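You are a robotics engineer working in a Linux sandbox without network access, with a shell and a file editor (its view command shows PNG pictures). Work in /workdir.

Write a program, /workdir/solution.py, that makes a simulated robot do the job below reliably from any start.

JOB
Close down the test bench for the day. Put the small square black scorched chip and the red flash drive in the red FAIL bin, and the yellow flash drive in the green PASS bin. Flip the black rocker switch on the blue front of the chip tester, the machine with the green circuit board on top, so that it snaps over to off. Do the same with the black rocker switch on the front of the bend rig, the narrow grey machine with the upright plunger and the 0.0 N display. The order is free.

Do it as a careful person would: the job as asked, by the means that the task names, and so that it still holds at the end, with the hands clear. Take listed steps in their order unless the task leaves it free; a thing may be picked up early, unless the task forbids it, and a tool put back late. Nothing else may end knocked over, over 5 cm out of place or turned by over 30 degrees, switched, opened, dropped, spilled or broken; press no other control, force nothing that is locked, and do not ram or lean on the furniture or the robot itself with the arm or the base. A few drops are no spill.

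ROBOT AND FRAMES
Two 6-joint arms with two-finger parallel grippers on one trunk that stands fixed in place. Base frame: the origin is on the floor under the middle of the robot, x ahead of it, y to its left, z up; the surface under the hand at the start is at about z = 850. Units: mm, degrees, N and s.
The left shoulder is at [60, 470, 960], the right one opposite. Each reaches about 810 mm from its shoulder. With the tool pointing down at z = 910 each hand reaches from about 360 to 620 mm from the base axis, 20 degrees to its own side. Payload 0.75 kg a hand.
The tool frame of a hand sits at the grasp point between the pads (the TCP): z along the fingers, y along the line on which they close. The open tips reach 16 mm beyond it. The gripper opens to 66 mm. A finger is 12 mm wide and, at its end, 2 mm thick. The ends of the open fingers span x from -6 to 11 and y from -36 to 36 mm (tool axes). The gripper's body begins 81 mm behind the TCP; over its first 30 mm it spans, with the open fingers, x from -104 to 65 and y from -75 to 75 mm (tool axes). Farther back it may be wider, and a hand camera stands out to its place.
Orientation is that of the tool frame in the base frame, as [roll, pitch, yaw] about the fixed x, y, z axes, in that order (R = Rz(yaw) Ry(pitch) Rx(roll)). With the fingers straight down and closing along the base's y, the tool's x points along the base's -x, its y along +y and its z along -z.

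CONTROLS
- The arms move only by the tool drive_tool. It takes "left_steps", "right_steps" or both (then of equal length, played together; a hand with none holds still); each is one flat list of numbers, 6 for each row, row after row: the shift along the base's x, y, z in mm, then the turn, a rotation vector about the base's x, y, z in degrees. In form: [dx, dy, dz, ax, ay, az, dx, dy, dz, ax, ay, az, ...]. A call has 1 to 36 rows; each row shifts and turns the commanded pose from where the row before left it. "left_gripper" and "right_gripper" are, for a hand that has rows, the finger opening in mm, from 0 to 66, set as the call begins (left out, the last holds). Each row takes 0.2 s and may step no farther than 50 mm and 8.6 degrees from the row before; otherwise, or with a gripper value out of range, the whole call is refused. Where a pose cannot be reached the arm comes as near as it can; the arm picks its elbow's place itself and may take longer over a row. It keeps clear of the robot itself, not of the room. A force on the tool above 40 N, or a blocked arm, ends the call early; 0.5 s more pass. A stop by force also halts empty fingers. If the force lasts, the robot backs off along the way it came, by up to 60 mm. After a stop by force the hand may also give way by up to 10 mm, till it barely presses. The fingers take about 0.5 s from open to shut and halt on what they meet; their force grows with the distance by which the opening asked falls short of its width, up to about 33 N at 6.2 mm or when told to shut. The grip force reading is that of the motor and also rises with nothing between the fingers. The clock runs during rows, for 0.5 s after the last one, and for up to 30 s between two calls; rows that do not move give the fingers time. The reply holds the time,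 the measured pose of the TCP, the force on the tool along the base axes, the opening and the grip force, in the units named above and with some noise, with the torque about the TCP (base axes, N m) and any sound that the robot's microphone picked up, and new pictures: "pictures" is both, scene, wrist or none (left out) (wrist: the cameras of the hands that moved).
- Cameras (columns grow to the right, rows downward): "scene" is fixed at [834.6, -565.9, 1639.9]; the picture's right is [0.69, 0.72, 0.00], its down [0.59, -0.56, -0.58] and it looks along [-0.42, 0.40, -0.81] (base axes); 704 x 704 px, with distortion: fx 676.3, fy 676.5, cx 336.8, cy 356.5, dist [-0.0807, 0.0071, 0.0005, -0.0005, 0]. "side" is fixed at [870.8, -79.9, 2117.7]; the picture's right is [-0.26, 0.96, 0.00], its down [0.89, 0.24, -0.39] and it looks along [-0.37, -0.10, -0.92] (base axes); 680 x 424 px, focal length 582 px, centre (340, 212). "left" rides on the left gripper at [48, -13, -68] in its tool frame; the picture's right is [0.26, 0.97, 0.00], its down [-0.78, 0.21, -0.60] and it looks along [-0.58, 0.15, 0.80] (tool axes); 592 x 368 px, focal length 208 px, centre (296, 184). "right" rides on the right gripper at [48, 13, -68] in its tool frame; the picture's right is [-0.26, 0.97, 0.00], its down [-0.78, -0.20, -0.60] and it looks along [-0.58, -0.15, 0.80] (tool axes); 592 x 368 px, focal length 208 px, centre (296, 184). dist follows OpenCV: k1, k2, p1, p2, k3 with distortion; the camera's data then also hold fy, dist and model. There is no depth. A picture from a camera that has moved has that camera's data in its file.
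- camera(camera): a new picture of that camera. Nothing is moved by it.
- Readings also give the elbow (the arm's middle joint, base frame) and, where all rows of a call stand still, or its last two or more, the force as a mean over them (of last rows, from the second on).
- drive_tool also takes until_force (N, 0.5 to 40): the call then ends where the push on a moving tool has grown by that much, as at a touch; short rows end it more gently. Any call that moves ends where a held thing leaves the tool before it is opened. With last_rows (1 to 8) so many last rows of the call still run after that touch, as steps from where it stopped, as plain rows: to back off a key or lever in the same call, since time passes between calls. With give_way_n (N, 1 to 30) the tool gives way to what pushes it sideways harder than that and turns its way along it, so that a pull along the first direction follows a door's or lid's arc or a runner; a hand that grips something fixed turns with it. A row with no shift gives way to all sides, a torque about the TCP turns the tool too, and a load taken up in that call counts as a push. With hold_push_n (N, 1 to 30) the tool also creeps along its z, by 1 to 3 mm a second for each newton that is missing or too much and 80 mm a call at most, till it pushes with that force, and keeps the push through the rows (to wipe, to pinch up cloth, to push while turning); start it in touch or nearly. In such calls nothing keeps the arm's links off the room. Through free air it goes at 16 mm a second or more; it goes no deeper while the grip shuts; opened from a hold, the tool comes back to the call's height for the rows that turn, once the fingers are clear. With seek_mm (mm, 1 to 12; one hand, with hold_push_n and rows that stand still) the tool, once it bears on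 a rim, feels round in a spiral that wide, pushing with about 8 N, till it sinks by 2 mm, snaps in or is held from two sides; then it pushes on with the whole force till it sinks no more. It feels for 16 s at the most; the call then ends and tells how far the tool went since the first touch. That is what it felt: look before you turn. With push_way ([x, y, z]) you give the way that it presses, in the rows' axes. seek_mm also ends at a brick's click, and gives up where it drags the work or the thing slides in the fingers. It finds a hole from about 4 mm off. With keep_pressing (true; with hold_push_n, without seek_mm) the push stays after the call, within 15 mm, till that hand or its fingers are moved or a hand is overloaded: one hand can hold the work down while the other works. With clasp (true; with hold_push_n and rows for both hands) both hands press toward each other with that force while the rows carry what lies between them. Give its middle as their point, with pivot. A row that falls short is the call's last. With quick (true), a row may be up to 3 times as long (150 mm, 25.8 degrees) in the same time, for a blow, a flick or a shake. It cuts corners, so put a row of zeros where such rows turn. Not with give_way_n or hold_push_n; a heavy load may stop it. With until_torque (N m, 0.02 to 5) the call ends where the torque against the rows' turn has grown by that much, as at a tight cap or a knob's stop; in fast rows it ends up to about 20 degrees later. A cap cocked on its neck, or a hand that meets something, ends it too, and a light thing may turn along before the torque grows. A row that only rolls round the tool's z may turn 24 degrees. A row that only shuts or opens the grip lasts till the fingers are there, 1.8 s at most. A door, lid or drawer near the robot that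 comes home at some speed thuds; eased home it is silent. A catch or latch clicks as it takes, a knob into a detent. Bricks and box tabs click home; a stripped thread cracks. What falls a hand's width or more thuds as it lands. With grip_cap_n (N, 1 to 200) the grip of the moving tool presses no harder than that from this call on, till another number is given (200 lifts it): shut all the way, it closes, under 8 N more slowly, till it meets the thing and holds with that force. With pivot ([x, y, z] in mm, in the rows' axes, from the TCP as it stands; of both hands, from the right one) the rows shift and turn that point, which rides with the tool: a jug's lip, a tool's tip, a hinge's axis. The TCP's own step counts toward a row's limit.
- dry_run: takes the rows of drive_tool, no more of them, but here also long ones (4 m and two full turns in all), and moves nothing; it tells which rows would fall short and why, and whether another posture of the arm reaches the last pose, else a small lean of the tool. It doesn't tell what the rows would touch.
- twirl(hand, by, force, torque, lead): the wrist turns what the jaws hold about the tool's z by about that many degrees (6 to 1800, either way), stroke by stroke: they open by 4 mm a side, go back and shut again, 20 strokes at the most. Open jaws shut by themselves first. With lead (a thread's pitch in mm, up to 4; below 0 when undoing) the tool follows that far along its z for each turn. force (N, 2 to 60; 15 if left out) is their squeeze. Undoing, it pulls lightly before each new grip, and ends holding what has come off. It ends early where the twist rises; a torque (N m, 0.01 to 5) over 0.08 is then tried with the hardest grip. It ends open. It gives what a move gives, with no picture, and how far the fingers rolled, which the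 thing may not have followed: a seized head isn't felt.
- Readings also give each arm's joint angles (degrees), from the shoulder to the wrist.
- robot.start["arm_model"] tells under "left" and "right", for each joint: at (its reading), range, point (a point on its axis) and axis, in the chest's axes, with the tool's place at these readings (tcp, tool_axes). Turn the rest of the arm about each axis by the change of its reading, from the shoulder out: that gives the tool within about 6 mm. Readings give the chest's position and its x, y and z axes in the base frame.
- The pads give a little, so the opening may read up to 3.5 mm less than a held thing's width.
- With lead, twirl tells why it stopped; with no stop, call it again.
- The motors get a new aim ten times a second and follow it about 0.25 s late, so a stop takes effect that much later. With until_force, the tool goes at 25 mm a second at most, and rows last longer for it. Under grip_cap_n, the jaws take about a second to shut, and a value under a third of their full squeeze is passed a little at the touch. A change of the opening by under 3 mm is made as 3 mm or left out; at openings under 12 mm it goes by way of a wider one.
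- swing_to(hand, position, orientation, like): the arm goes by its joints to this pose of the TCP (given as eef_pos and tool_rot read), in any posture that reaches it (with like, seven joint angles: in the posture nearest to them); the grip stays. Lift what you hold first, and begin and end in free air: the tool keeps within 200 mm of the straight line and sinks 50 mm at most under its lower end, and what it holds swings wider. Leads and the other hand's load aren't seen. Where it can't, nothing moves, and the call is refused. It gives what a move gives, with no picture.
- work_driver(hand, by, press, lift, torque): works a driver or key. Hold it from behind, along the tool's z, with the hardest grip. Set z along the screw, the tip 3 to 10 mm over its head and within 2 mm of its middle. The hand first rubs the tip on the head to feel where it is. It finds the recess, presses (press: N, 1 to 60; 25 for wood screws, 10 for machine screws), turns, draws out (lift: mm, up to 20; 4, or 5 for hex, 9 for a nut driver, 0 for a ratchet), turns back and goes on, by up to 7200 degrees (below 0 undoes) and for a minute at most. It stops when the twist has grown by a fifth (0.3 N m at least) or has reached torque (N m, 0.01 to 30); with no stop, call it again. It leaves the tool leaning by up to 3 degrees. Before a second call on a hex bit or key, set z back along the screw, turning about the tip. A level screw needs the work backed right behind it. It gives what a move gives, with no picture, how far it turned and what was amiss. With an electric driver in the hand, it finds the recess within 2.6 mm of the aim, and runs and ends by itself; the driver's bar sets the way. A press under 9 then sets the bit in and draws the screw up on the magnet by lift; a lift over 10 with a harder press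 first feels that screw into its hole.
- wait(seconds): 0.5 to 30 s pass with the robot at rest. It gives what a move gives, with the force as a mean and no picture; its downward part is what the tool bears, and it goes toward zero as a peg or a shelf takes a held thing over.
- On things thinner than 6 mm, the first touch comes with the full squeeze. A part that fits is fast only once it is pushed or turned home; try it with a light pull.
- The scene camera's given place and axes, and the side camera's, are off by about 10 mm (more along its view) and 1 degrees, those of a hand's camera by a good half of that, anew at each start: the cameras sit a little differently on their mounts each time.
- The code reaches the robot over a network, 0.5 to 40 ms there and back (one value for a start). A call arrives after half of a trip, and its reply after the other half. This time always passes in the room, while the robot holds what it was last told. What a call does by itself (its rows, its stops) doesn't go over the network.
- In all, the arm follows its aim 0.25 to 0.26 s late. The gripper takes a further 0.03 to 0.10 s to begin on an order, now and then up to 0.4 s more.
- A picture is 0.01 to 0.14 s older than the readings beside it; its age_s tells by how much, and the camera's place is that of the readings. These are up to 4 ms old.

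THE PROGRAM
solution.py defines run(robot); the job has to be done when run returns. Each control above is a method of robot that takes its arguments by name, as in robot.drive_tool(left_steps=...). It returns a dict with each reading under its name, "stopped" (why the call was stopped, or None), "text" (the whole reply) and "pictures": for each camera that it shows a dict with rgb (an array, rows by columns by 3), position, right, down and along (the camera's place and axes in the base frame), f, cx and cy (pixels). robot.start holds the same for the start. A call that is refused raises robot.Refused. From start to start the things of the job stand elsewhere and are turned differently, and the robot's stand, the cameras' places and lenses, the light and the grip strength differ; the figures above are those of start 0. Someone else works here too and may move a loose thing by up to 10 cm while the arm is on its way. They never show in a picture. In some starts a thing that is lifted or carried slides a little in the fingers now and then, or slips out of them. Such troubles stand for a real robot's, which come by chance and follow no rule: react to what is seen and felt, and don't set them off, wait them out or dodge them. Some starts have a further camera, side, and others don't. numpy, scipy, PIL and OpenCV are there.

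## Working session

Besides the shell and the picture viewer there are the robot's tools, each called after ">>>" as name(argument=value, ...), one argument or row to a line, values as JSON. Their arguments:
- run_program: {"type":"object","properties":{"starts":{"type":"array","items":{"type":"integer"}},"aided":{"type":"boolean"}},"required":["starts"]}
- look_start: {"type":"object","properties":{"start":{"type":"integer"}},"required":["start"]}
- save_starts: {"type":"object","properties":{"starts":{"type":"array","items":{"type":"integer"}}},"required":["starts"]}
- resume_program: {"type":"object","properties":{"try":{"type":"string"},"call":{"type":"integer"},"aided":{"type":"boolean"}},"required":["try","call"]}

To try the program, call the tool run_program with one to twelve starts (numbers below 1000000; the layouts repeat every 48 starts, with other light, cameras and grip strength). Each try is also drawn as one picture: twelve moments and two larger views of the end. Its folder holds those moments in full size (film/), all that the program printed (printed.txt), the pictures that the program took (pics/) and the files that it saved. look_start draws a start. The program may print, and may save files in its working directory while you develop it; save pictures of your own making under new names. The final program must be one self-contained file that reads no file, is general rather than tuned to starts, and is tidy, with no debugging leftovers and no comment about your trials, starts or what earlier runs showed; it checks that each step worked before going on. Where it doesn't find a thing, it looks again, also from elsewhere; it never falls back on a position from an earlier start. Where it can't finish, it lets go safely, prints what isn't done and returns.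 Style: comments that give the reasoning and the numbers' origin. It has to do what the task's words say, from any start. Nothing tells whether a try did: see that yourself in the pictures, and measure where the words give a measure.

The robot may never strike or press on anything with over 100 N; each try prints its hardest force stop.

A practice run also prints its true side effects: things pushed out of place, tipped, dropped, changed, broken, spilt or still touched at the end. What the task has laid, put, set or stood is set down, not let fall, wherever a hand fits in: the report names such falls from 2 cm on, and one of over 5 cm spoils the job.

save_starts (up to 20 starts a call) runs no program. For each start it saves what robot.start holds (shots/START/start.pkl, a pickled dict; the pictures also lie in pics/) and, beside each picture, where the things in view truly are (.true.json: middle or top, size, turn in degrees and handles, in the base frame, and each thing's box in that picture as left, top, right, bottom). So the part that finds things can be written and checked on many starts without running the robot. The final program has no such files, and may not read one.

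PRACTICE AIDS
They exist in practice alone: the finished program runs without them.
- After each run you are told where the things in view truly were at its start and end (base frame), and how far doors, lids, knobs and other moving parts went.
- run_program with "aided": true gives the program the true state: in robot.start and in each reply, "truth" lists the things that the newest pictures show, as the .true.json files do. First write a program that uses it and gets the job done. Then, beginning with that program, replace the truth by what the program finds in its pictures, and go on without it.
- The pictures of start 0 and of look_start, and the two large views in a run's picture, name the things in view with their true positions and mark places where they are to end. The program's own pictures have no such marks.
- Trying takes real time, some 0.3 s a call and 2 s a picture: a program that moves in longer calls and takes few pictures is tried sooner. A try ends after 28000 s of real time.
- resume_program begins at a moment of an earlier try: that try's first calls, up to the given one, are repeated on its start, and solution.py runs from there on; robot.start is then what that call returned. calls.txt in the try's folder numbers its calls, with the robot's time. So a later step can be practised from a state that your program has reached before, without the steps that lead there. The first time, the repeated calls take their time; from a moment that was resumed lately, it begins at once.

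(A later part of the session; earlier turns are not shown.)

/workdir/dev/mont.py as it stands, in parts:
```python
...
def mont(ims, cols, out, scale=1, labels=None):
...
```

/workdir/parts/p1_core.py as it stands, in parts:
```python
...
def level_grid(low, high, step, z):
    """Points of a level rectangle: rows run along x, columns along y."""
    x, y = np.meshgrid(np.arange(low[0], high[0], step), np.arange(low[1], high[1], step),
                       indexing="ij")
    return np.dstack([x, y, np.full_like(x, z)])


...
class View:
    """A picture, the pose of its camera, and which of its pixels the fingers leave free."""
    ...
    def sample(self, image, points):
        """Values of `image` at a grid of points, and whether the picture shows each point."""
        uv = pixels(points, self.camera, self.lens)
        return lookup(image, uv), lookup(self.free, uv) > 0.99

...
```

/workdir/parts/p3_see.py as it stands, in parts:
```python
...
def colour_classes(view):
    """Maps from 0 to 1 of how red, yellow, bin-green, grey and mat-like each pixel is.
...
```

```bash
cd /workdir; ls -la . parts dev runs; cat parts/p1_core.py
```

```text
.:
total 44
drwxr-xr-x  9 agent agent 4096 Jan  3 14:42 .
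drwxr-xr-x 22 root  root  4096 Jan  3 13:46 ..
drwxr-xr-x  2 agent agent 4096 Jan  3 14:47 dev
drwxr-xr-x  2 agent agent 4096 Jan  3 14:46 parts
drwxr-xr-x  2 agent agent 4096 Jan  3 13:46 pics
drwxr-xr-x  6 agent agent 4096 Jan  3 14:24 runs
drwxr-xr-x 42 agent agent 4096 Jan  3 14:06 shots
-rw-r--r--  1 agent agent 3778 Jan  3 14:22 solution.py
drwxr-xr-x  3 agent agent 4096 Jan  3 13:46 start0
drwxr-xr-x  2 agent agent 4096 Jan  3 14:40 v

dev:
total 76
drwxr-xr-x 2 agent agent 4096 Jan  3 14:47 .
drwxr-xr-x 9 agent agent 4096 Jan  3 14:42 ..
-rw-r--r-- 1 agent agent  272 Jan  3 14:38 M.npy
-rw-r--r-- 1 agent agent 1622 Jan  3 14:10 base.py
-rw-r--r-- 1 agent agent  834 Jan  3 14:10 e1.py
-rw-r--r-- 1 agent agent 1181 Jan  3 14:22 e2.py
-rw-r--r-- 1 agent agent 1721 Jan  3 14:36 errm.py
-rw-r--r-- 1 agent agent 5528 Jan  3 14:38 fing.py
-rw-r--r-- 1 agent agent  975 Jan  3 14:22 kin0.py
-rw-r--r-- 1 agent agent  299 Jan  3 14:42 ld.py
-rw-r--r-- 1 agent agent 2597 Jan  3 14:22 lib0.py
-rw-r--r-- 1 agent agent  718 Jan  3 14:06 mont.py
-rw-r--r-- 1 agent agent 4720 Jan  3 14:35 sfm.py
-rw-r--r-- 1 agent agent  817 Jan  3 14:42 t_cal.py
-rw-r--r-- 1 agent agent  892 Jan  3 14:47 t_fix.py
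-rw-r--r-- 1 agent agent 1557 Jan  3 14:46 t_see.py
-rw-r--r-- 1 agent agent 1938 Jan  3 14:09 tru.py

parts:
total 36
drwxr-xr-x 2 agent agent 4096 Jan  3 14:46 .
drwxr-xr-x 9 agent agent 4096 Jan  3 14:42 ..
-rw-r--r-- 1 agent agent 9011 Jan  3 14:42 p1_core.py
-rw-r--r-- 1 agent agent 6535 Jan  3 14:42 p2_calib.py
-rw-r--r-- 1 agent agent 6006 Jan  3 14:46 p3_see.py

runs:
total 24
drwxr-xr-x 6 agent agent 4096 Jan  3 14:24 .
drwxr-xr-x 9 agent agent 4096 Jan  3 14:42 ..
drwxr-xr-x 4 agent agent 4096 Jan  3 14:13 003_start0
drwxr-xr-x 4 agent agent 4096 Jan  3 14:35 004_start1
drwxr-xr-x 4 agent agent 4096 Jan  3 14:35 004_start13
drwxr-xr-x 4 agent agent 4096 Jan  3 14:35 004_start3
"""Close down the test bench: sort a chip and two flash drives into bins, switch two machines off.

The arms' readings are some degrees off, so each arm first calibrates itself from a few pictures
of the bench and of its own fingers. After that, every thing is looked at again from close by,
right before the hand touches it, and again afterwards to check the result.
Units are mm, degrees and N. A pose is a pair (position, rotation matrix) in the base frame.
"""
from dataclasses import dataclass, replace
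from itertools import combinations, product

import cv2
import numpy as np
from scipy.optimize import least_squares
from scipy.spatial.transform import Rotation

BENCH = 850.0  # height of the bench top, as given with the job
UP = np.array([0.0, 0.0, 1.0])


# ---------------------------------------------------------------- geometry

def turn(vector):
    """Rotation matrix of a rotation vector in degrees."""
    return Rotation.from_rotvec(vector, degrees=True).as_matrix()


def turn_between(start, end):
    """Rotation vector, about the base axes, that takes one orientation to another."""
    return Rotation.from_matrix(end @ start.T).as_rotvec(degrees=True)


def rot_z(angle):
    c, s = np.cos(np.radians(angle)), np.sin(np.radians(angle))
    return np.array([[c, -s, 0], [s, c, 0], [0, 0, 1]])


def rot_y(angle):
    c, s = np.cos(np.radians(angle)), np.sin(np.radians(angle))
    return np.array([[c, 0, s], [0, 1, 0], [-s, 0, c]])


def bearing(vector):
    return np.degrees(np.arctan2(vector[1], vector[0]))


def tool_turn(yaw, lean=0.0, toward=None):
    """Fingers down, the camera looking out along `yaw`, the tips swung by `lean` to `toward`."""
    toward = yaw if toward is None else toward
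    return rot_z(toward) @ rot_y(-lean) @ rot_z(yaw - toward) @ rot_y(180)


def given_camera(picture):
    """The camera pose that comes with a picture; its axes are rounded, so square them up."""
    u, _, v = np.linalg.svd(np.array([picture[k] for k in ("right", "down", "along")], float).T)
    return np.array(picture["position"], float), u @ v


def pixels(points, camera, lens):
    """Array coordinates of points in a picture; what lies behind the lens lands far outside."""
    local = (points - camera[0]) @ camera[1]
    depth = np.maximum(local[..., 2], 1e-3)
    x, y = local[..., 0] / depth, local[..., 1] / depth
    if lens.get("dist") is not None:
        k1, k2, p1, p2, k3 = lens["dist"]
        r = np.minimum(x * x + y * y, 1.5)  # the polynomial folds back far outside the picture
        gain = 1 + r * (k1 + r * (k2 + r * k3))
        x, y = (x * gain + 2 * p1 * x * y + p2 * (r + 2 * x * x),
                y * gain + p1 * (r + 2 * y * y) + 2 * p2 * x * y)
    uv = np.stack([lens["f"] * x + lens["cx"], lens.get("fy", lens["f"]) * y + lens["cy"]], -1)
    return np.clip(uv - 0.5, -3e3, 3e3)


def lookup(image, uv):
    """Bilinear values at a 2-D array of array coordinates; zero outside the image."""
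    return cv2.remap(image, uv.astype(np.float32), None, cv2.INTER_LINEAR)


def level_grid(low, high, step, z):
    """Points of a level rectangle: rows run along x, columns along y."""
    x, y = np.meshgrid(np.arange(low[0], high[0], step), np.arange(low[1], high[1], step),
                       indexing="ij")
    return np.dstack([x, y, np.full_like(x, z)])


def ramp(value, low, high):
    return np.clip((value - low) / (high - low), 0, 1).astype(np.float32)


def blur(image, sigma):
    return cv2.GaussianBlur(image, (0, 0), sigma)


# ---------------------------------------------------------------- the arm's build

# Link lengths from robot.start["arm_model"]. Joints here: waist, shoulder, elbow, forearm roll,
# wrist pitch, wrist roll, all zero with the arm pointing straight up.
SHOULDER = {"left": np.array([60.0, 470.0, 960.0]), "right": np.array([60.0, -470.0, 960.0])}
JOINT_SIGN = {"left": np.array([-1, 1, 1, -1, 1, -1]), "right": np.ones(6)}
UPPER_ARM = np.array([59.55, 0.0, 300.0])
FOREARM = 300.0
HAND = 199.7
UPPER_LENGTH = np.linalg.norm(UPPER_ARM)
STRETCHED = UPPER_LENGTH + FOREARM  # shoulder to wrist with a straight elbow
OPEN = 66.0

# A finger in the tool frame, y counted outward from its pad, measured in the hand cameras'
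# pictures. Its three straight outline edges (inner, tip, outer) each run with the finger on the
# same side; the hull also takes in the wide root.
TIP = np.array([2.5, 0.0, 16.0])
FINGER_EDGES = np.array([[[-3.9, 0.45, 14.9], [-26.0, 6.4, -46.1]],
                         [[7.2, 0.35, 16.2], [-2.4, 0.25, 16.0]],
                         [[15.8, 22.3, -31.1], [6.2, 2.45, 14.9]]])
FINGER_HULL = np.array([[-3, 0, 16], [8, 0, 16], [7, 3, 16], [-27, 6, -48], [22, 4, -40],
                        [29, 7, -49], [16, 23, -31], [27, 34, -49], [0, 36, -55], [25, 20, -60]])


def forward(side, q):
    R = rot_z(q[0]) @ rot_y(q[1])
    elbow = SHOULDER[side] + R @ UPPER_ARM
    R = R @ rot_y(q[2])
    wrist = elbow + FOREARM * R[:, 2]
    R = R @ rot_z(q[3]) @ rot_y(q[4]) @ rot_z(q[5])
    return wrist + HAND * R[:, 2], R


def stretch(side, pose):
    """How far the wrist is from the shoulder."""
    return np.linalg.norm(pose[0] - HAND * pose[1][:, 2] - SHOULDER[side])


def inverse(side, pose):
    """Joints for a pose, elbow up and forearm not flipped; a straight arm where it is too far."""
    w = pose[0] - HAND * pose[1][:, 2] - SHOULDER[side]
    d = min(np.linalg.norm(w), STRETCHED - 1e-3)
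    crank = np.degrees(np.arctan2(UPPER_ARM[0], UPPER_ARM[2]))
    lift = np.arccos((UPPER_LENGTH ** 2 + d * d - FOREARM ** 2) / (2 * UPPER_LENGTH * d))
    bend = np.arccos((d * d - UPPER_LENGTH ** 2 - FOREARM ** 2) / (2 * UPPER_LENGTH * FOREARM))
    waist = bearing(w)
    shoulder = np.degrees(np.arctan2(np.hypot(w[0], w[1]), w[2]) - lift) - crank
    elbow = np.degrees(bend) + crank
    M = (rot_z(waist) @ rot_y(shoulder + elbow)).T @ pose[1]
    roll = (bearing(M[:, 2]) + 90) % 180 - 90
    M = rot_z(roll).T @ M
    pitch = np.degrees(np.arctan2(M[0, 2], M[2, 2]))
    return np.array([waist, shoulder, elbow, roll, pitch, bearing((rot_y(pitch).T @ M)[:, 0])])


def on_fingers(points, opening):
    """Points of one finger, placed on both fingers of a gripper with this opening."""
    points = points + [0, opening / 2, 0]
    return np.array([points * [1, -1, 1], points])


@dataclass
class Reading:
    """What one reply says about one arm."""
    side: str
    joints: np.ndarray
    pose: tuple
    opening: float
    picture: dict

    @classmethod
    def of(cls, side, reply):
        joints = np.delete(reply[side + "_joint angles"], 2) * JOINT_SIGN[side]  # third is a dummy
        R = Rotation.from_euler("xyz", reply[side + "_tool_rot"], degrees=True).as_matrix()
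        return cls(side, joints, (np.array(reply[side + "_eef_pos"], float), R),
                   reply[side + "_grip_width"], (reply.get("pictures") or {}).get(side))

    def true_pose(self, joint_error):
        """The read pose, which is finer than the read joints, moved by the joints' errors."""
        p0, R0 = forward(self.side, self.joints)
        p1, R1 = forward(self.side, self.joints + joint_error)
        return self.pose[0] + p1 - p0, R1 @ R0.T @ self.pose[1]


def mounted(tool, mount):
    """Pose of a camera that sits at `mount` in the frame of the tool."""
    return tool[0] + tool[1] @ mount[0], tool[1] @ mount[1]


def nudged(pose, change):
    return pose[0] + change[:3], turn(change[3:]) @ pose[1]


# ---------------------------------------------------------------- pictures

class View:
    """A picture, the pose of its camera, and which of its pixels the fingers leave free."""

    def __init__(self, picture, camera=None, free=None):
        self.lens = picture
        self.rgb = np.asarray(picture["rgb"], np.float32)
        self.camera = camera or given_camera(picture)
        self.free = np.ones(self.rgb.shape[:2], np.float32) if free is None else free
        self.classes = None

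    def sample(self, image, points):
        """Values of `image` at a grid of points, and whether the picture shows each point."""
        uv = pixels(points, self.camera, self.lens)
        return lookup(image, uv), lookup(self.free, uv) > 0.99

    def grain(self, points):
        """Length on a level surface that one pixel covers there."""
        ray = points - self.camera[0]
        return (ray ** 2).sum(-1) / np.maximum(-ray[..., 2], 1) / self.lens["f"]


def hand_view(reading, joint_error, mount, margin=4):
    """View through a hand camera, with the fingers and `margin` pixels round them masked."""
    free = np.ones(reading.picture["rgb"].shape[:2], np.uint8)
    for finger in on_fingers(FINGER_HULL, reading.opening):
        outline = cv2.convexHull(pixels(finger, mount, reading.picture).round().astype(np.int32))
        cv2.fillConvexPoly(free, outline, 0)
        cv2.polylines(free, [outline], True, 0, 2 * margin)
    camera = mounted(reading.true_pose(joint_error), mount)
    return View(reading.picture, camera, free.astype(np.float32))
```

```bash
cd /workdir; cat parts/p2_calib.py parts/p3_see.py; cat dev/ld.py dev/t_see.py dev/t_fix.py dev/mont.py
```

```text
# ---------------------------------------------------------------- self-calibration

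def fit_mount(readings, mount):
    """Where the camera truly sits on the hand, from the outline of the fingers.

    All readings have one opening, so the fingers stay dark in every picture while the room
    behind them changes: a bright percentile of the stack leaves a clean silhouette.
    """
    lens, opening = readings[0].picture, readings[0].opening
    green = np.percentile([r.picture["rgb"][..., 1] for r in readings], 75, axis=0)
    light = blur(np.log(green + 20).astype(np.float32), 0.7)
    spans = [np.linspace(0.06, 1, 14), np.linspace(0.25, 0.75, 4), np.linspace(0.08, 1, 10)]

    def edge_points(ahead):
        points = [a + (s + ahead) * (b - a) for (a, b), span in zip(FINGER_EDGES, spans)
                  for s in span]
        return on_fingers(np.array(points), opening).reshape(-1, 3)

    points = edge_points(0)
    way = pixels(edge_points(0.01), mount, lens) - pixels(points, mount, lens)
    outward = way[:, ::-1] * [-1, 1] / np.linalg.norm(way, axis=1)[:, None]
    outward[:len(points) // 2] *= -1  # the mirrored finger

    # The mount is off by about 5 mm: try every shift within three times that.
    shifts = np.array(list(product(np.arange(-15, 15.1, 1.25), repeat=3)))
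    uv = pixels(points - shifts[:, None], mount, lens)
    soft = blur(light, 1.3)
    inner, outer = lookup(soft, uv - 3 * outward), lookup(soft, uv + 3 * outward)
    rise = np.where((inner > 0) & (outer > 0), np.clip(outer - inner, -0.4, 0.4), 0)
    change = np.r_[shifts[rise.mean(1).argmax()], 0, 0, 0]

    for reach in (6, 4, 3):
        uv = pixels(points, nudged(mount, change), lens)
        across = np.arange(-reach, reach + 0.1, 0.25)
        line = uv[:, None] + across[:, None] * outward[:, None]
        inner = lookup(light, line - 0.75 * outward[:, None])
        outer = lookup(light, line + 0.75 * outward[:, None])
        rise = np.where((inner > 0) & (outer > 0), outer - inner, 0)
        edge, good = line[np.arange(len(uv)), rise.argmax(1)], rise.max(1) > 0.12

        def misfit(x):
            off = ((pixels(points, nudged(mount, x), lens) - edge) * outward).sum(1)
            return np.r_[off[good] / 0.5, x / [6, 6, 6, 0.4, 0.4, 0.4]]

        change = least_squares(misfit, change, loss="cauchy").x
    fitting = np.sum(np.abs(misfit(change)[:-6]) < 2)
    return nudged(mount, change) if fitting > 0.6 * len(points) else None


PRINT_LEVEL = BENCH + 2.3  # the flat boards and modules that give the bench its texture


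def match_bench(views, centre, reach):
    """Pairs of camera rays, (view a, view b, ray in a, ray in b), to one spot on the bench.

    Each picture is unwarped onto the bench at 1 mm a pixel; a patch of one is then found again
    in another within `reach` mm, whatever the two camera poses were.
    """
    half = 16
    grid = level_grid(centre - [260, 380], centre + [200, 380], 1.0, PRINT_LEVEL)
    maps = []
    for view in views:
        image, shown = view.sample(view.rgb, grid)
        usable = (shown & (view.grain(grid) < 3.5)).astype(np.uint8)
        usable = cv2.erode(usable, np.ones((2 * half + 1,) * 2), borderValue=0)
        maps.append((blur(image, 1.0), usable))

    def rays(view, cells):
        points = grid[0, 0] + np.c_[cells, np.zeros(len(cells))]
        return (points - view.camera[0]) @ view.camera[1]

    matches = []
    for a, b in combinations(range(len(views)), 2):
        (first, usable_a), (second, usable_b) = maps[a], maps[b]
        corners = cv2.goodFeaturesToTrack(first.mean(2), 50, 0.01, 14, blockSize=9,
                                          mask=usable_a & usable_b)
        pairs = []
        for col, row in [] if corners is None else corners[:, 0].astype(int):
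            patch = first[row - half:row + half + 1, col - half:col + half + 1]
            top, left = max(row - half - reach, 0), max(col - half - reach, 0)
            window = second[top:row + half + reach + 1, left:col + half + reach + 1]
            score = cv2.matchTemplate(window, patch, cv2.TM_CCOEFF_NORMED)
            i, j = np.unravel_index(score.argmax(), score.shape)
            if score[i, j] > 0.8 and 0 < i < score.shape[0] - 1 and 0 < j < score.shape[1] - 1:
                fine = [0.5 * (lo - hi) / min(lo - 2 * mid + hi, -1e-6)  # top of a parabola
                        for lo, mid, hi in (score[i - 1:i + 2, j], score[i, j - 1:j + 2])]
                pairs.append([row, col, top + half + i + fine[0], left + half + j + fine[1]])
        if len(pairs) < 6:
            continue
        # Tall things and the boards' repeating pattern do not follow one common warp.
        pairs = np.array(pairs)
        warp, agree = cv2.estimateAffine2D(pairs[:, :2].copy(), pairs[:, 2:].copy(),
                                           ransacReprojThreshold=2.5)
        if warp is not None and agree.sum() >= 6:
            pairs = pairs[agree[:, 0] > 0]
            matches.append((a, b, rays(views[a], pairs[:, :2]), rays(views[b], pairs[:, 2:])))
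    return matches


def fit_joint_errors(readings, mount, centre):
    """Constant errors of the six joints that make all pictures of the bench agree.

    Returns them with the number of matched spots that fit. The job puts the errors at a few
    degrees, mostly in the light wrist; each picture may also be off by a little play of its own.
    """
    spread = np.r_[1, 1, 1.5, 3, 2.5, 2.5, np.tile([0.7] * 3 + [0.15] * 3, len(readings))]
    x, fitting = np.zeros(len(spread)), 0
    for reach in (40, 8):
        matches = match_bench([hand_view(r, x[:6], mount) for r in readings], centre, reach)
        if not matches:
            break

        def misfit(x):
            cameras = [nudged(mounted(r.true_pose(x[:6]), mount), play)
                       for r, play in zip(readings, x[6:].reshape(-1, 6))]
            gaps = []
            for a, b, *pair in matches:
                spots = []
                for (origin, R), rays in zip((cameras[a], cameras[b]), pair):
                    rays = rays @ R.T
                    spots.append(origin + rays * (PRINT_LEVEL - origin[2]) / rays[:, 2:])
                gaps.append((spots[0] - spots[1])[:, :2].ravel() / 0.7)
            return np.r_[np.concatenate(gaps), x / spread]

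        for loss in ("soft_l1", "cauchy"):
            fit = least_squares(misfit, x, loss=loss, x_scale=spread, max_nfev=25)
            x = fit.x
        fitting = int(np.sum(np.abs(fit.fun[:-len(x)]) < 1.5)) // 2
    return x[:6], fitting


# ---------------------------------------------------------------- finding loose things

@dataclass(frozen=True)
class Kind:
    """A box-shaped thing: its colour class and its outer size, measured in the pictures."""
    name: str
    colour: str
    length: float
    width: float
    height: float


CHIP = Kind("scorched chip", "grey", 25.0, 25.0, 3.0)  # the black package on its 27 mm carrier
RED_DRIVE = Kind("red flash drive", "red", 46.0, 19.0, 9.0)  # the body, without the plug
YELLOW_DRIVE = Kind("yellow flash drive", "yellow", 46.0, 19.0, 9.0)
FAIL_BIN = Kind("FAIL bin", "red", 160.0, 110.0, 50.0)
PASS_BIN = Kind("PASS bin", "leaf", 160.0, 110.0, 50.0)
BINS = (FAIL_BIN, PASS_BIN)
MAT_COLOUR = np.array([60.0, 115.0, 98.0], np.float32)  # the bench mat under white light
WORK_AREA = (np.array([170.0, -850.0]), np.array([820.0, 850.0]))  # all that the arms can reach


@dataclass
class Found:
    kind: Kind
    place: np.ndarray  # middle of its footprint, x and y
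    yaw: float  # direction of its length
    score: float  # 1 for a whole, sharp outline
    shown: float  # share of the outline that the picture shows


def colour_classes(view):
    """Maps from 0 to 1 of how red, yellow, bin-green, grey and mat-like each pixel is.

    The mat fills much of every picture, so it serves as the white balance.
    """
    if view.classes is None:
        rgb = blur(view.rgb, 0.7)
        colours, shown = view.sample(rgb, level_grid(*WORK_AREA, 8.0, BENCH))
        r, g, b = colours[shown].T
        teal = colours[shown][(g > 1.25 * r) & (b > 0.7 * g) & (b < 1.12 * g) & (g > 30)]
        mat = np.median(teal, axis=0) if len(teal) > 50 else MAT_COLOUR
        # Glare greys the mat, which is no colour cast: take over only part of the red ratio.
        gain = MAT_COLOUR / mat
        gain[0] = np.sqrt(gain[0] * gain[1] * gain[1] / gain[2])
        r, g, b = (rgb * gain).transpose(2, 0, 1)
        bright = np.maximum(np.maximum(r, g), b) + 8  # 8 levels keep noise down in the dark
        vivid = (bright - 8 - np.minimum(np.minimum(r, g), b)) / bright
        green = (g - r) / bright
        blueness = (b - r) / np.maximum(g - r, 4)  # 0.7 on the mat, whatever the glare
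        around = cv2.medianBlur((cv2.resize(vivid, None, fx=0.25, fy=0.25) * 255).astype(np.uint8),
                                41)
        around = cv2.resize(around, vivid.shape[::-1]).astype(np.float32) / 255
        view.classes = {
            "red": ramp((r - g) / bright, 0.12, 0.35) * ramp((g - b) / bright, 0.25, 0.12),
            "yellow": ramp((g - b) / bright, 0.12, 0.35) * ramp(r / (g + 1), 0.85, 1.0),
            "leaf": ramp(green, 0.04, 0.12) * ramp(blueness, 0.58, 0.33),
            "grey": ramp(vivid / (around + 0.02), 0.75, 0.4),
            "mat": ramp(green, 0.08, 0.2) * ramp(np.abs(blueness - 0.7), 0.3, 0.15),
        }
    return view.classes


def box_kernel(length, width, yaw, step, size):
    """Soft-edged mask of a turned rectangle, on a square grid of `size` cells."""
    x, y = np.meshgrid(*[(np.arange(size) - size // 2) * step] * 2, indexing="ij")
    c, s = np.cos(np.radians(yaw)), np.sin(np.radians(yaw))
    outside = np.maximum(np.abs(c * x + s * y) - length / 2, np.abs(c * y - s * x) - width / 2)
    return ramp(outside, step / 2, -step / 2)


def search_box(view, kind, low, high, floor, step, yaws, band):
    """Best place and yaw for a box, by the contrast in its class across its outline.

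    Unwarped at the level of its foot, a box smears away from the camera, and at the level of
    its top toward it; what both have in common is its exact footprint.
    """
    size = 2 * int((np.hypot(kind.length, kind.width) / 2 + 1.5 * band) / step) + 1
    rim = size // 2
    classes = colour_classes(view)
    layers = []
    for z in (floor, floor + kind.height):
        grid = level_grid(low - rim * step, high + (rim + 1) * step, step, z)
        layer, shown = view.sample(classes[kind.colour], grid)
        shown &= view.grain(grid) < kind.width / 4
        if kind in (RED_DRIVE, YELLOW_DRIVE):  # fill in the white label, 13 mm wide
            n = int(16 / step) | 1
            disc = cv2.getStructuringElement(cv2.MORPH_ELLIPSE, (n, n))
            layer = cv2.morphologyEx(layer * shown, cv2.MORPH_CLOSE, disc)
        layers.append(np.where(shown, layer, np.nan))
    footprint = np.fmin(*layers)
    known = (np.isfinite(layers[0] + layers[1]) | (footprint < 0.3)).astype(np.float32)
    footprint = np.where(known, footprint, 0.5).astype(np.float32)
    mat = view.sample(classes["mat"], level_grid(low - rim * step, high + (rim + 1) * step, step,
                                                 floor))[0]
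    best = None
    for yaw in yaws:
        box, core, halo = (box_kernel(kind.length + 2 * d, kind.width + 2 * d, yaw, step, size)
                           for d in (0, -band, band))
        inside, ring = (box - core) / np.sum(box - core), (halo - box) / np.sum(halo - box)
        score = cv2.matchTemplate(footprint, inside - ring, cv2.TM_CCORR)
        i, j = np.unravel_index(score.argmax(), score.shape)
        if best is None or score[i, j] > best.score:
            shown = np.sum(known[i:i + size, j:j + size] * (inside + ring)) / 2
            best = Found(kind, low + step * np.array([i, j]), yaw, score[i, j], shown)
    return best


def find_thing(view, kind, near=None, radius=0.0, floor=BENCH):
    """The best fit for a thing in one view, within `radius` of `near` or anywhere in reach."""
    low, high = WORK_AREA if near is None else (near - radius, near + radius)
    step = kind.width / (22 if kind in BINS else 11)
    period = 90 if kind.length == kind.width else 180
    coarse = search_box(view, kind, low, high, floor, step, np.arange(0, period, 10.0),
                        max(kind.width / 7, 5))
    return search_box(view, kind, coarse.place - 2 * step, coarse.place + 2 * step, floor,
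                      step / 4, coarse.yaw + np.arange(-8, 8.1, 2.0), max(kind.width / 14, 3.5))
import glob,pickle,json,time
exec(''.join(open(f).read() for f in sorted(glob.glob('/workdir/parts/p*.py'))))
from mont import mont
np.set_printoptions(precision=2,suppress=True,linewidth=200)
def nominal_mount(r):
    c=given_camera(r.picture); return r.pose[1].T@(c[0]-r.pose[0]),r.pose[1].T@c[1]
from ld import *
import sys
def truth_of(T,kind):
    if kind==CHIP: c=[t for t in T if t['name']=='scorched chip']
    elif kind in BINS: c=[t for t in T if t['name']==kind.name.lower()]
    else: c=[t for t in T if t['name']=='flash drive']
    return c
def err(f,T):
    best=None
    for t in truth_of(T,f.kind):
        c=np.array(t['centre'][:2]); per=90 if f.kind==CHIP else 180
        if t['name']=='flash drive': c=c-6*rot_z(t['yaw'])[:2,0]
        e=np.r_[f.place-c,(f.yaw-t['yaw']+per/2)%per-per/2]
        if best is None or np.hypot(*e[:2])<np.hypot(*best[:2]): best=e
    return best
KINDS=(CHIP,RED_DRIVE,YELLOW_DRIVE,FAIL_BIN,PASS_BIN)
if __name__=='__main__':
  for run,h in(('004_start1','right'),('004_start13','left')):
    L=pickle.load(open(f'../runs/{run}/log.pkl','rb')); T=L[0][2]['truth']
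    S=[v for v in pickle.load(open(f'../runs/{run}/sfm_{h}.pkl','rb'))]; Rs=[Reading.of(h,v['o']) for v in S]
    c=np.array(truth_of(T,CHIP)[0]['centre'][:2])+[0,-80]
    m=fit_mount(Rs[:8],nominal_mount(Rs[0])); e,n=fit_joint_errors(Rs[:8],m,c)
    for mode in('new','sfm'):
        E={k:[] for k in KINDS}
        for r,s in zip(Rs,S):
            if s['n']<30: continue
            v=hand_view(r,e,m)
            if mode=='sfm': v.camera=(s['t'],s['R'])
            for k in KINDS:
                f=find_thing(v,k); d=err(f,T)
                if f.score>.5 and f.shown>.8 and np.hypot(*d[:2])<40: E[k].append(np.r_[d,f.score])
        for k in KINDS:
            if E[k]: print(run,mode,k.name,len(E[k]),np.mean(E[k],0),np.std(E[k],0))
from t_see import *
from multiprocessing import Pool
cv2.setNumThreads(1)
def one(s):
    o=pickle.load(open(f'../shots/{s}/start.pkl','rb')); out=[]
    for c in('scene','side'):
        T=json.load(open(f'../shots/{s}/pics/000_{c}.true.json'))['things']; v=View(o['pictures'][c])
        for k in KINDS:
            f=find_thing(v,k); out.append((s,c,k.name,err(f,T),f.score,f.shown,f.place))
    return out
if __name__=='__main__':
    R=sum(Pool(2).map(one,range(40)),[])
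    for k in KINDS:
        r=[x for x in R if x[2]==k.name]; ok=[x for x in r if x[3] is not None and np.hypot(*x[3][:2])<60 and abs(x[3][2])<25]
        print(k.name,len(ok),'score pct',np.percentile([x[4] for x in ok],[0,10,50,90]),'err max',np.abs([x[3] for x in ok]).max(0))
        print('   bad:',' '.join(f'{x[0]}{x[1][:2]}:{x[4]:.2f}@{x[6].astype(int).tolist()}' for x in r if not any(x is y for y in ok)))
import sys, cv2, numpy as np
def mont(ims, cols, out, scale=1, labels=None):
    ims=[cv2.imread(i) if isinstance(i,str) else i for i in ims]
    ims=[cv2.resize(i,None,fx=scale,fy=scale,interpolation=cv2.INTER_AREA if scale<1 else cv2.INTER_CUBIC) if scale!=1 else i.copy() for i in ims]
    h=max(i.shape[0] for i in ims); w=max(i.shape[1] for i in ims)
    rows=(len(ims)+cols-1)//cols
    M=np.zeros((rows*h,cols*w,3),np.uint8)
    for k,i in enumerate(ims):
        if i.ndim==2: i=cv2.cvtColor(i,cv2.COLOR_GRAY2BGR)
        if labels: cv2.putText(i,str(labels[k]),(4,16),cv2.FONT_HERSHEY_SIMPLEX,0.55,(0,255,255),2)
        M[k//cols*h:k//cols*h+i.shape[0],k%cols*w:k%cols*w+i.shape[1]]=i
    cv2.imwrite(out,M)
```

View /workdir/start0/pics/000_scene.png

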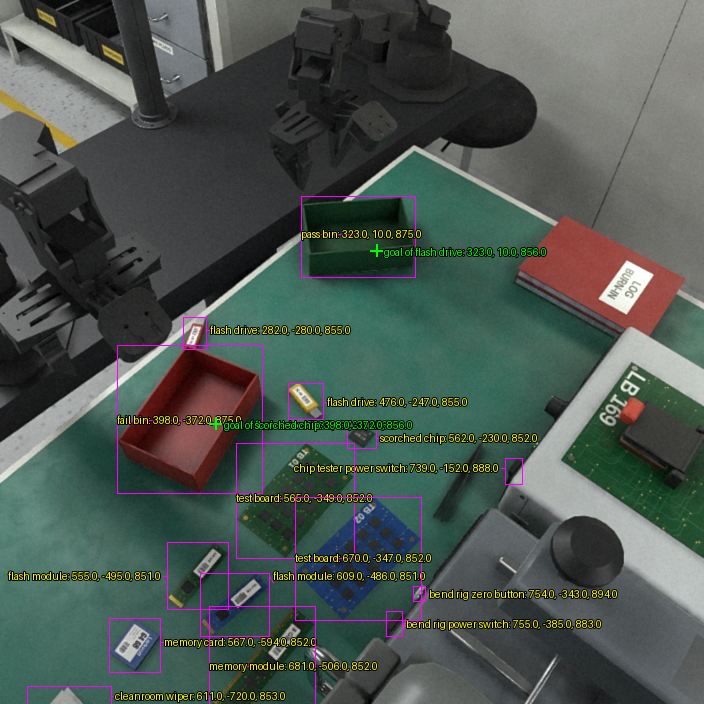

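```bash
cd /workdir; cat dev/base.py dev/e2.py; python3 -c "
import json
for t in json.load(open('shots/0/pics/000_scene.true.json'))['things']: print({k:v for k,v in t.items() if k!='box'})
"; python3 - <<E
import pickle
o=pickle.load(open('/workdir/shots/0/start.pkl','rb'))
for h in ('right',):
    for j in o['arm_model'][h]['joints']: print(j)
E
```

```text
import numpy as np, pickle, cv2
from scipy.spatial.transform import Rotation as Ro
np.set_printoptions(precision=1,suppress=True,linewidth=200)
def rpy(r): return Ro.from_euler('xyz',r,degrees=True).as_matrix()
def rv(v): return Ro.from_rotvec(np.radians(v)).as_matrix()
def lg(R): return np.degrees(Ro.from_matrix(R).as_rotvec())
DOWN=np.diag([-1.,1,-1])
def ori(yaw=0,lean=0,az=None):
    az=yaw if az is None else az
    a=np.radians(az)
    return rv(lean*np.array([np.sin(a),-np.cos(a),0]))@rv([0,0,yaw])@DOWN
class X:
    def __init__(s,robot):
        s.r=robot; s.last=robot.start; s.log=[('start',None,robot.start)]
        s.cmd={h:s.pose(h) for h in('left','right')}
    def pose(s,h): return np.array(s.last[h+'_eef_pos'],float),rpy(s.last[h+'_tool_rot'])
    def call(s,name,tag,**k):
        o=getattr(s.r,name)(**k); s.log.append((tag,k,o))
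        if 'left_eef_pos' in o: s.last=o
        return o
    def go(s,h,p,R=None,tag='',step=30,hold=2,grip=None,**k):
        p0,R0=s.cmd[h]; R=R0 if R is None else R; p=np.array(p,float)
        w=lg(R@R0.T); n=int(max(1,np.ceil(np.linalg.norm(p-p0)/step),np.ceil(np.linalg.norm(w)/7)))
        rows=[list((p-p0)/n)+list(w/n)]*n+[[0]*6]*hold
        k[h+'_steps']=[float(x) for r in rows for x in r]
        if grip is not None: k[h+'_gripper']=grip
        o=s.call('drive_tool',tag,**k); s.cmd[h]=(p,R)
        q,Q=s.pose(h)
        print(tag,h,'t',o['clock'],'err',q-p,lg(Q@R.T),'F',o[h+'_wrist_force'],'w',o[h+'_grip_width'],o[h+'_finger_force'],'q',o[h+'_joint angles'],o['stopped'])
        return o
    def save(s): pickle.dump(s.log,open('log.pkl','wb'))
def run(robot):
    x=X(robot); T={t['name']:t for t in robot.start['truth']}
    c=np.array(T['scorched chip']['centre']); rng=np.random.default_rng(1)
    hands=[h for h in SH if np.linalg.norm((c-SH[h])[:2])<760]
    home={'left':[330,500,1100],'right':[330,-500,1100]}
    import builtins; pr=builtins.print
    try:
        builtins.print=lambda *a,**k:None
        for h in SH: x.go(h,home[h],ori(0),'home')
        x.call('camera','scene',camera='scene'); x.call('camera','side',camera='side')
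        for h in hands:
            for g in (66,45,25,8): x.go(h,home[h],ori(0),f'g{g}',grip=g,pictures='wrist',hold=3)
            n=0
            while n<20:
                p=np.array([c[0]+rng.uniform(-220,10),c[1]+rng.uniform(-200,80),rng.uniform(975,1120)])
                az=np.degrees(np.arctan2(*(p-SH[h])[1::-1]))
                R=ori(rng.uniform(-70,70),rng.uniform(-10,35),az+rng.uniform(-40,40))
                q,d=ik(h,p,R)
                if q is None or d>595 or not 25<q[4]<120 or abs(q[5])>120: continue
                x.go(h,p,R,'m',grip=66,pictures='wrist',step=40); n+=1
            x.go(h,home[h],ori(0),'home')
    finally: x.save(); builtins.print=pr
{'name': 'chip tester power switch', 'centre': [739.0, -152.0, 888.0], 'handles': [[739.0, -152.0, 876.0]], 'moves': 'turns', 'axis': [0.07, -1.0, 0.0], 'pivot': [740.0, -152.0, 888.0], 'now': 7.0, 'shut_open': [-7.0, 7.0]}
{'name': 'bend rig power switch', 'centre': [755.0, -385.0, 883.0], 'handles': [[755.0, -385.0, 871.0]], 'moves': 'turns', 'axis': [0.07, -1.0, 0.0], 'pivot': [756.0, -384.0, 883.0], 'now': 7.0, 'shut_open': [-7.0, 7.0]}
{'name': 'flash drive', 'centre': [282.0, -280.0, 855.0], 'size': [58.0, 19.0, 10.0], 'yaw': 124.0, 'tilt': 0, 'foot_top_z': [850.0, 859.0]}
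{'name': 'fail bin', 'centre': [398.0, -372.0, 875.0], 'size': [110.0, 160.0, 50.0], 'yaw': -160.0, 'tilt': 0, 'foot_top_z': [850.0, 900.0]}
{'name': 'flash drive', 'centre': [476.0, -247.0, 855.0], 'size': [58.0, 19.0, 10.0], 'yaw': -8.0, 'tilt': 0, 'foot_top_z': [850.0, 859.0]}
{'name': 'pass bin', 'centre': [323.0, 10.0, 875.0], 'size': [110.0, 160.0, 50.0], 'yaw': 142.0, 'tilt': 0, 'foot_top_z': [850.0, 900.0]}
{'name': 'scorched chip', 'centre': [562.0, -230.0, 852.0], 'size': [27.0, 27.0, 3.0], 'yaw': -172.0, 'tilt': 0, 'foot_top_z': [850.0, 853.0]}
{'name': 'flash module', 'centre': [555.0, -495.0, 851.0], 'size': [80.0, 22.0, 3.0], 'yaw': -81.0, 'tilt': 0, 'foot_top_z': [850.0, 853.0]}
{'name': 'test board', 'centre': [565.0, -349.0, 852.0], 'size': [132.0, 77.0, 4.0], 'yaw': -83.0, 'tilt': 0, 'foot_top_z': [850.0, 853.0]}
{'name': 'flash module', 'centre': [609.0, -486.0, 851.0], 'size': [80.0, 22.0, 3.0], 'yaw': -92.0, 'tilt': 0, 'foot_top_z': [850.0, 853.0]}
{'name': 'memory card', 'centre': [567.0, -594.0, 852.0], 'size': [43.0, 36.0, 4.0], 'yaw': -76.0, 'tilt': 0, 'foot_top_z': [850.0, 853.0]}
{'name': 'test bench drives drawer', 'centre': [372.0, -155.0, 667.0], 'handles': [[227.0, -165.0, 649.0]], 'moves': 'slides', 'axis': [-1.0, -0.07, 0.0], 'now': 0.0, 'shut_open': [0.0, 380.0]}
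{'name': 'test board', 'centre': [670.0, -347.0, 852.0], 'size': [132.0, 77.0, 4.0], 'yaw': -90.0, 'tilt': 0, 'foot_top_z': [850.0, 853.0]}
{'name': 'memory module', 'centre': [681.0, -506.0, 852.0], 'size': [133.0, 31.0, 3.0], 'yaw': -84.0, 'tilt': 0, 'foot_top_z': [850.0, 853.0]}
{'name': 'bend rig zero button', 'centre': [754.0, -343.0, 894.0], 'handles': [[751.0, -343.0, 894.0]], 'moves': 'slides', 'axis': [1.0, 0.07, 0.0], 'now': -0.0, 'shut_open': [0.0, 2.0]}
{'name': 'cleanroom wiper', 'centre': [611.0, -720.0, 853.0], 'corners': [[679.0, -774.0, 850.0], [666.0, -661.0, 852.0], [551.0, -673.0, 851.0], [567.0, -787.0, 851.0]], 'top_z': 869.0, 'own_corners': [[551.0, -673.0, 851.0], [550.0, -679.0, 851.0], [555.0, -680.0, 852.0], [561.0, -676.0, 854.0]], 'lies_open': 0.3}Traceback (most recent call last):
  File "<stdin>", line 4, in <module>
KeyError: 'joints'
```

```bash
cd /workdir/dev; cat > t_crop.py <<'E'
from t_see import *
rows=[]
ims=[]
for s in range(0,40,4):
    o=pickle.load(open(f'../shots/{s}/start.pkl','rb'))
    c='scene'
    T=json.load(open(f'../shots/{s}/pics/000_{c}.true.json'))['things']; v=View(o['pictures'][c]); cl=colour_classes(v)
    g=level_grid(np.array([200,-700.]),np.array([800,700.]),3,850)
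    im=v.sample(v.rgb,g)[0][::-1,::-1]
    k=np.dstack([v.sample(cl[n],g)[0] for n in('red','leaf','grey')])[::-1,::-1]*255
    ims+= [im[...,::-1].astype(np.uint8),k[...,::-1].astype(np.uint8)]
mont(ims,4,'../v/a.png')
E
python3 t_crop.py
```

```text
(no output)
```

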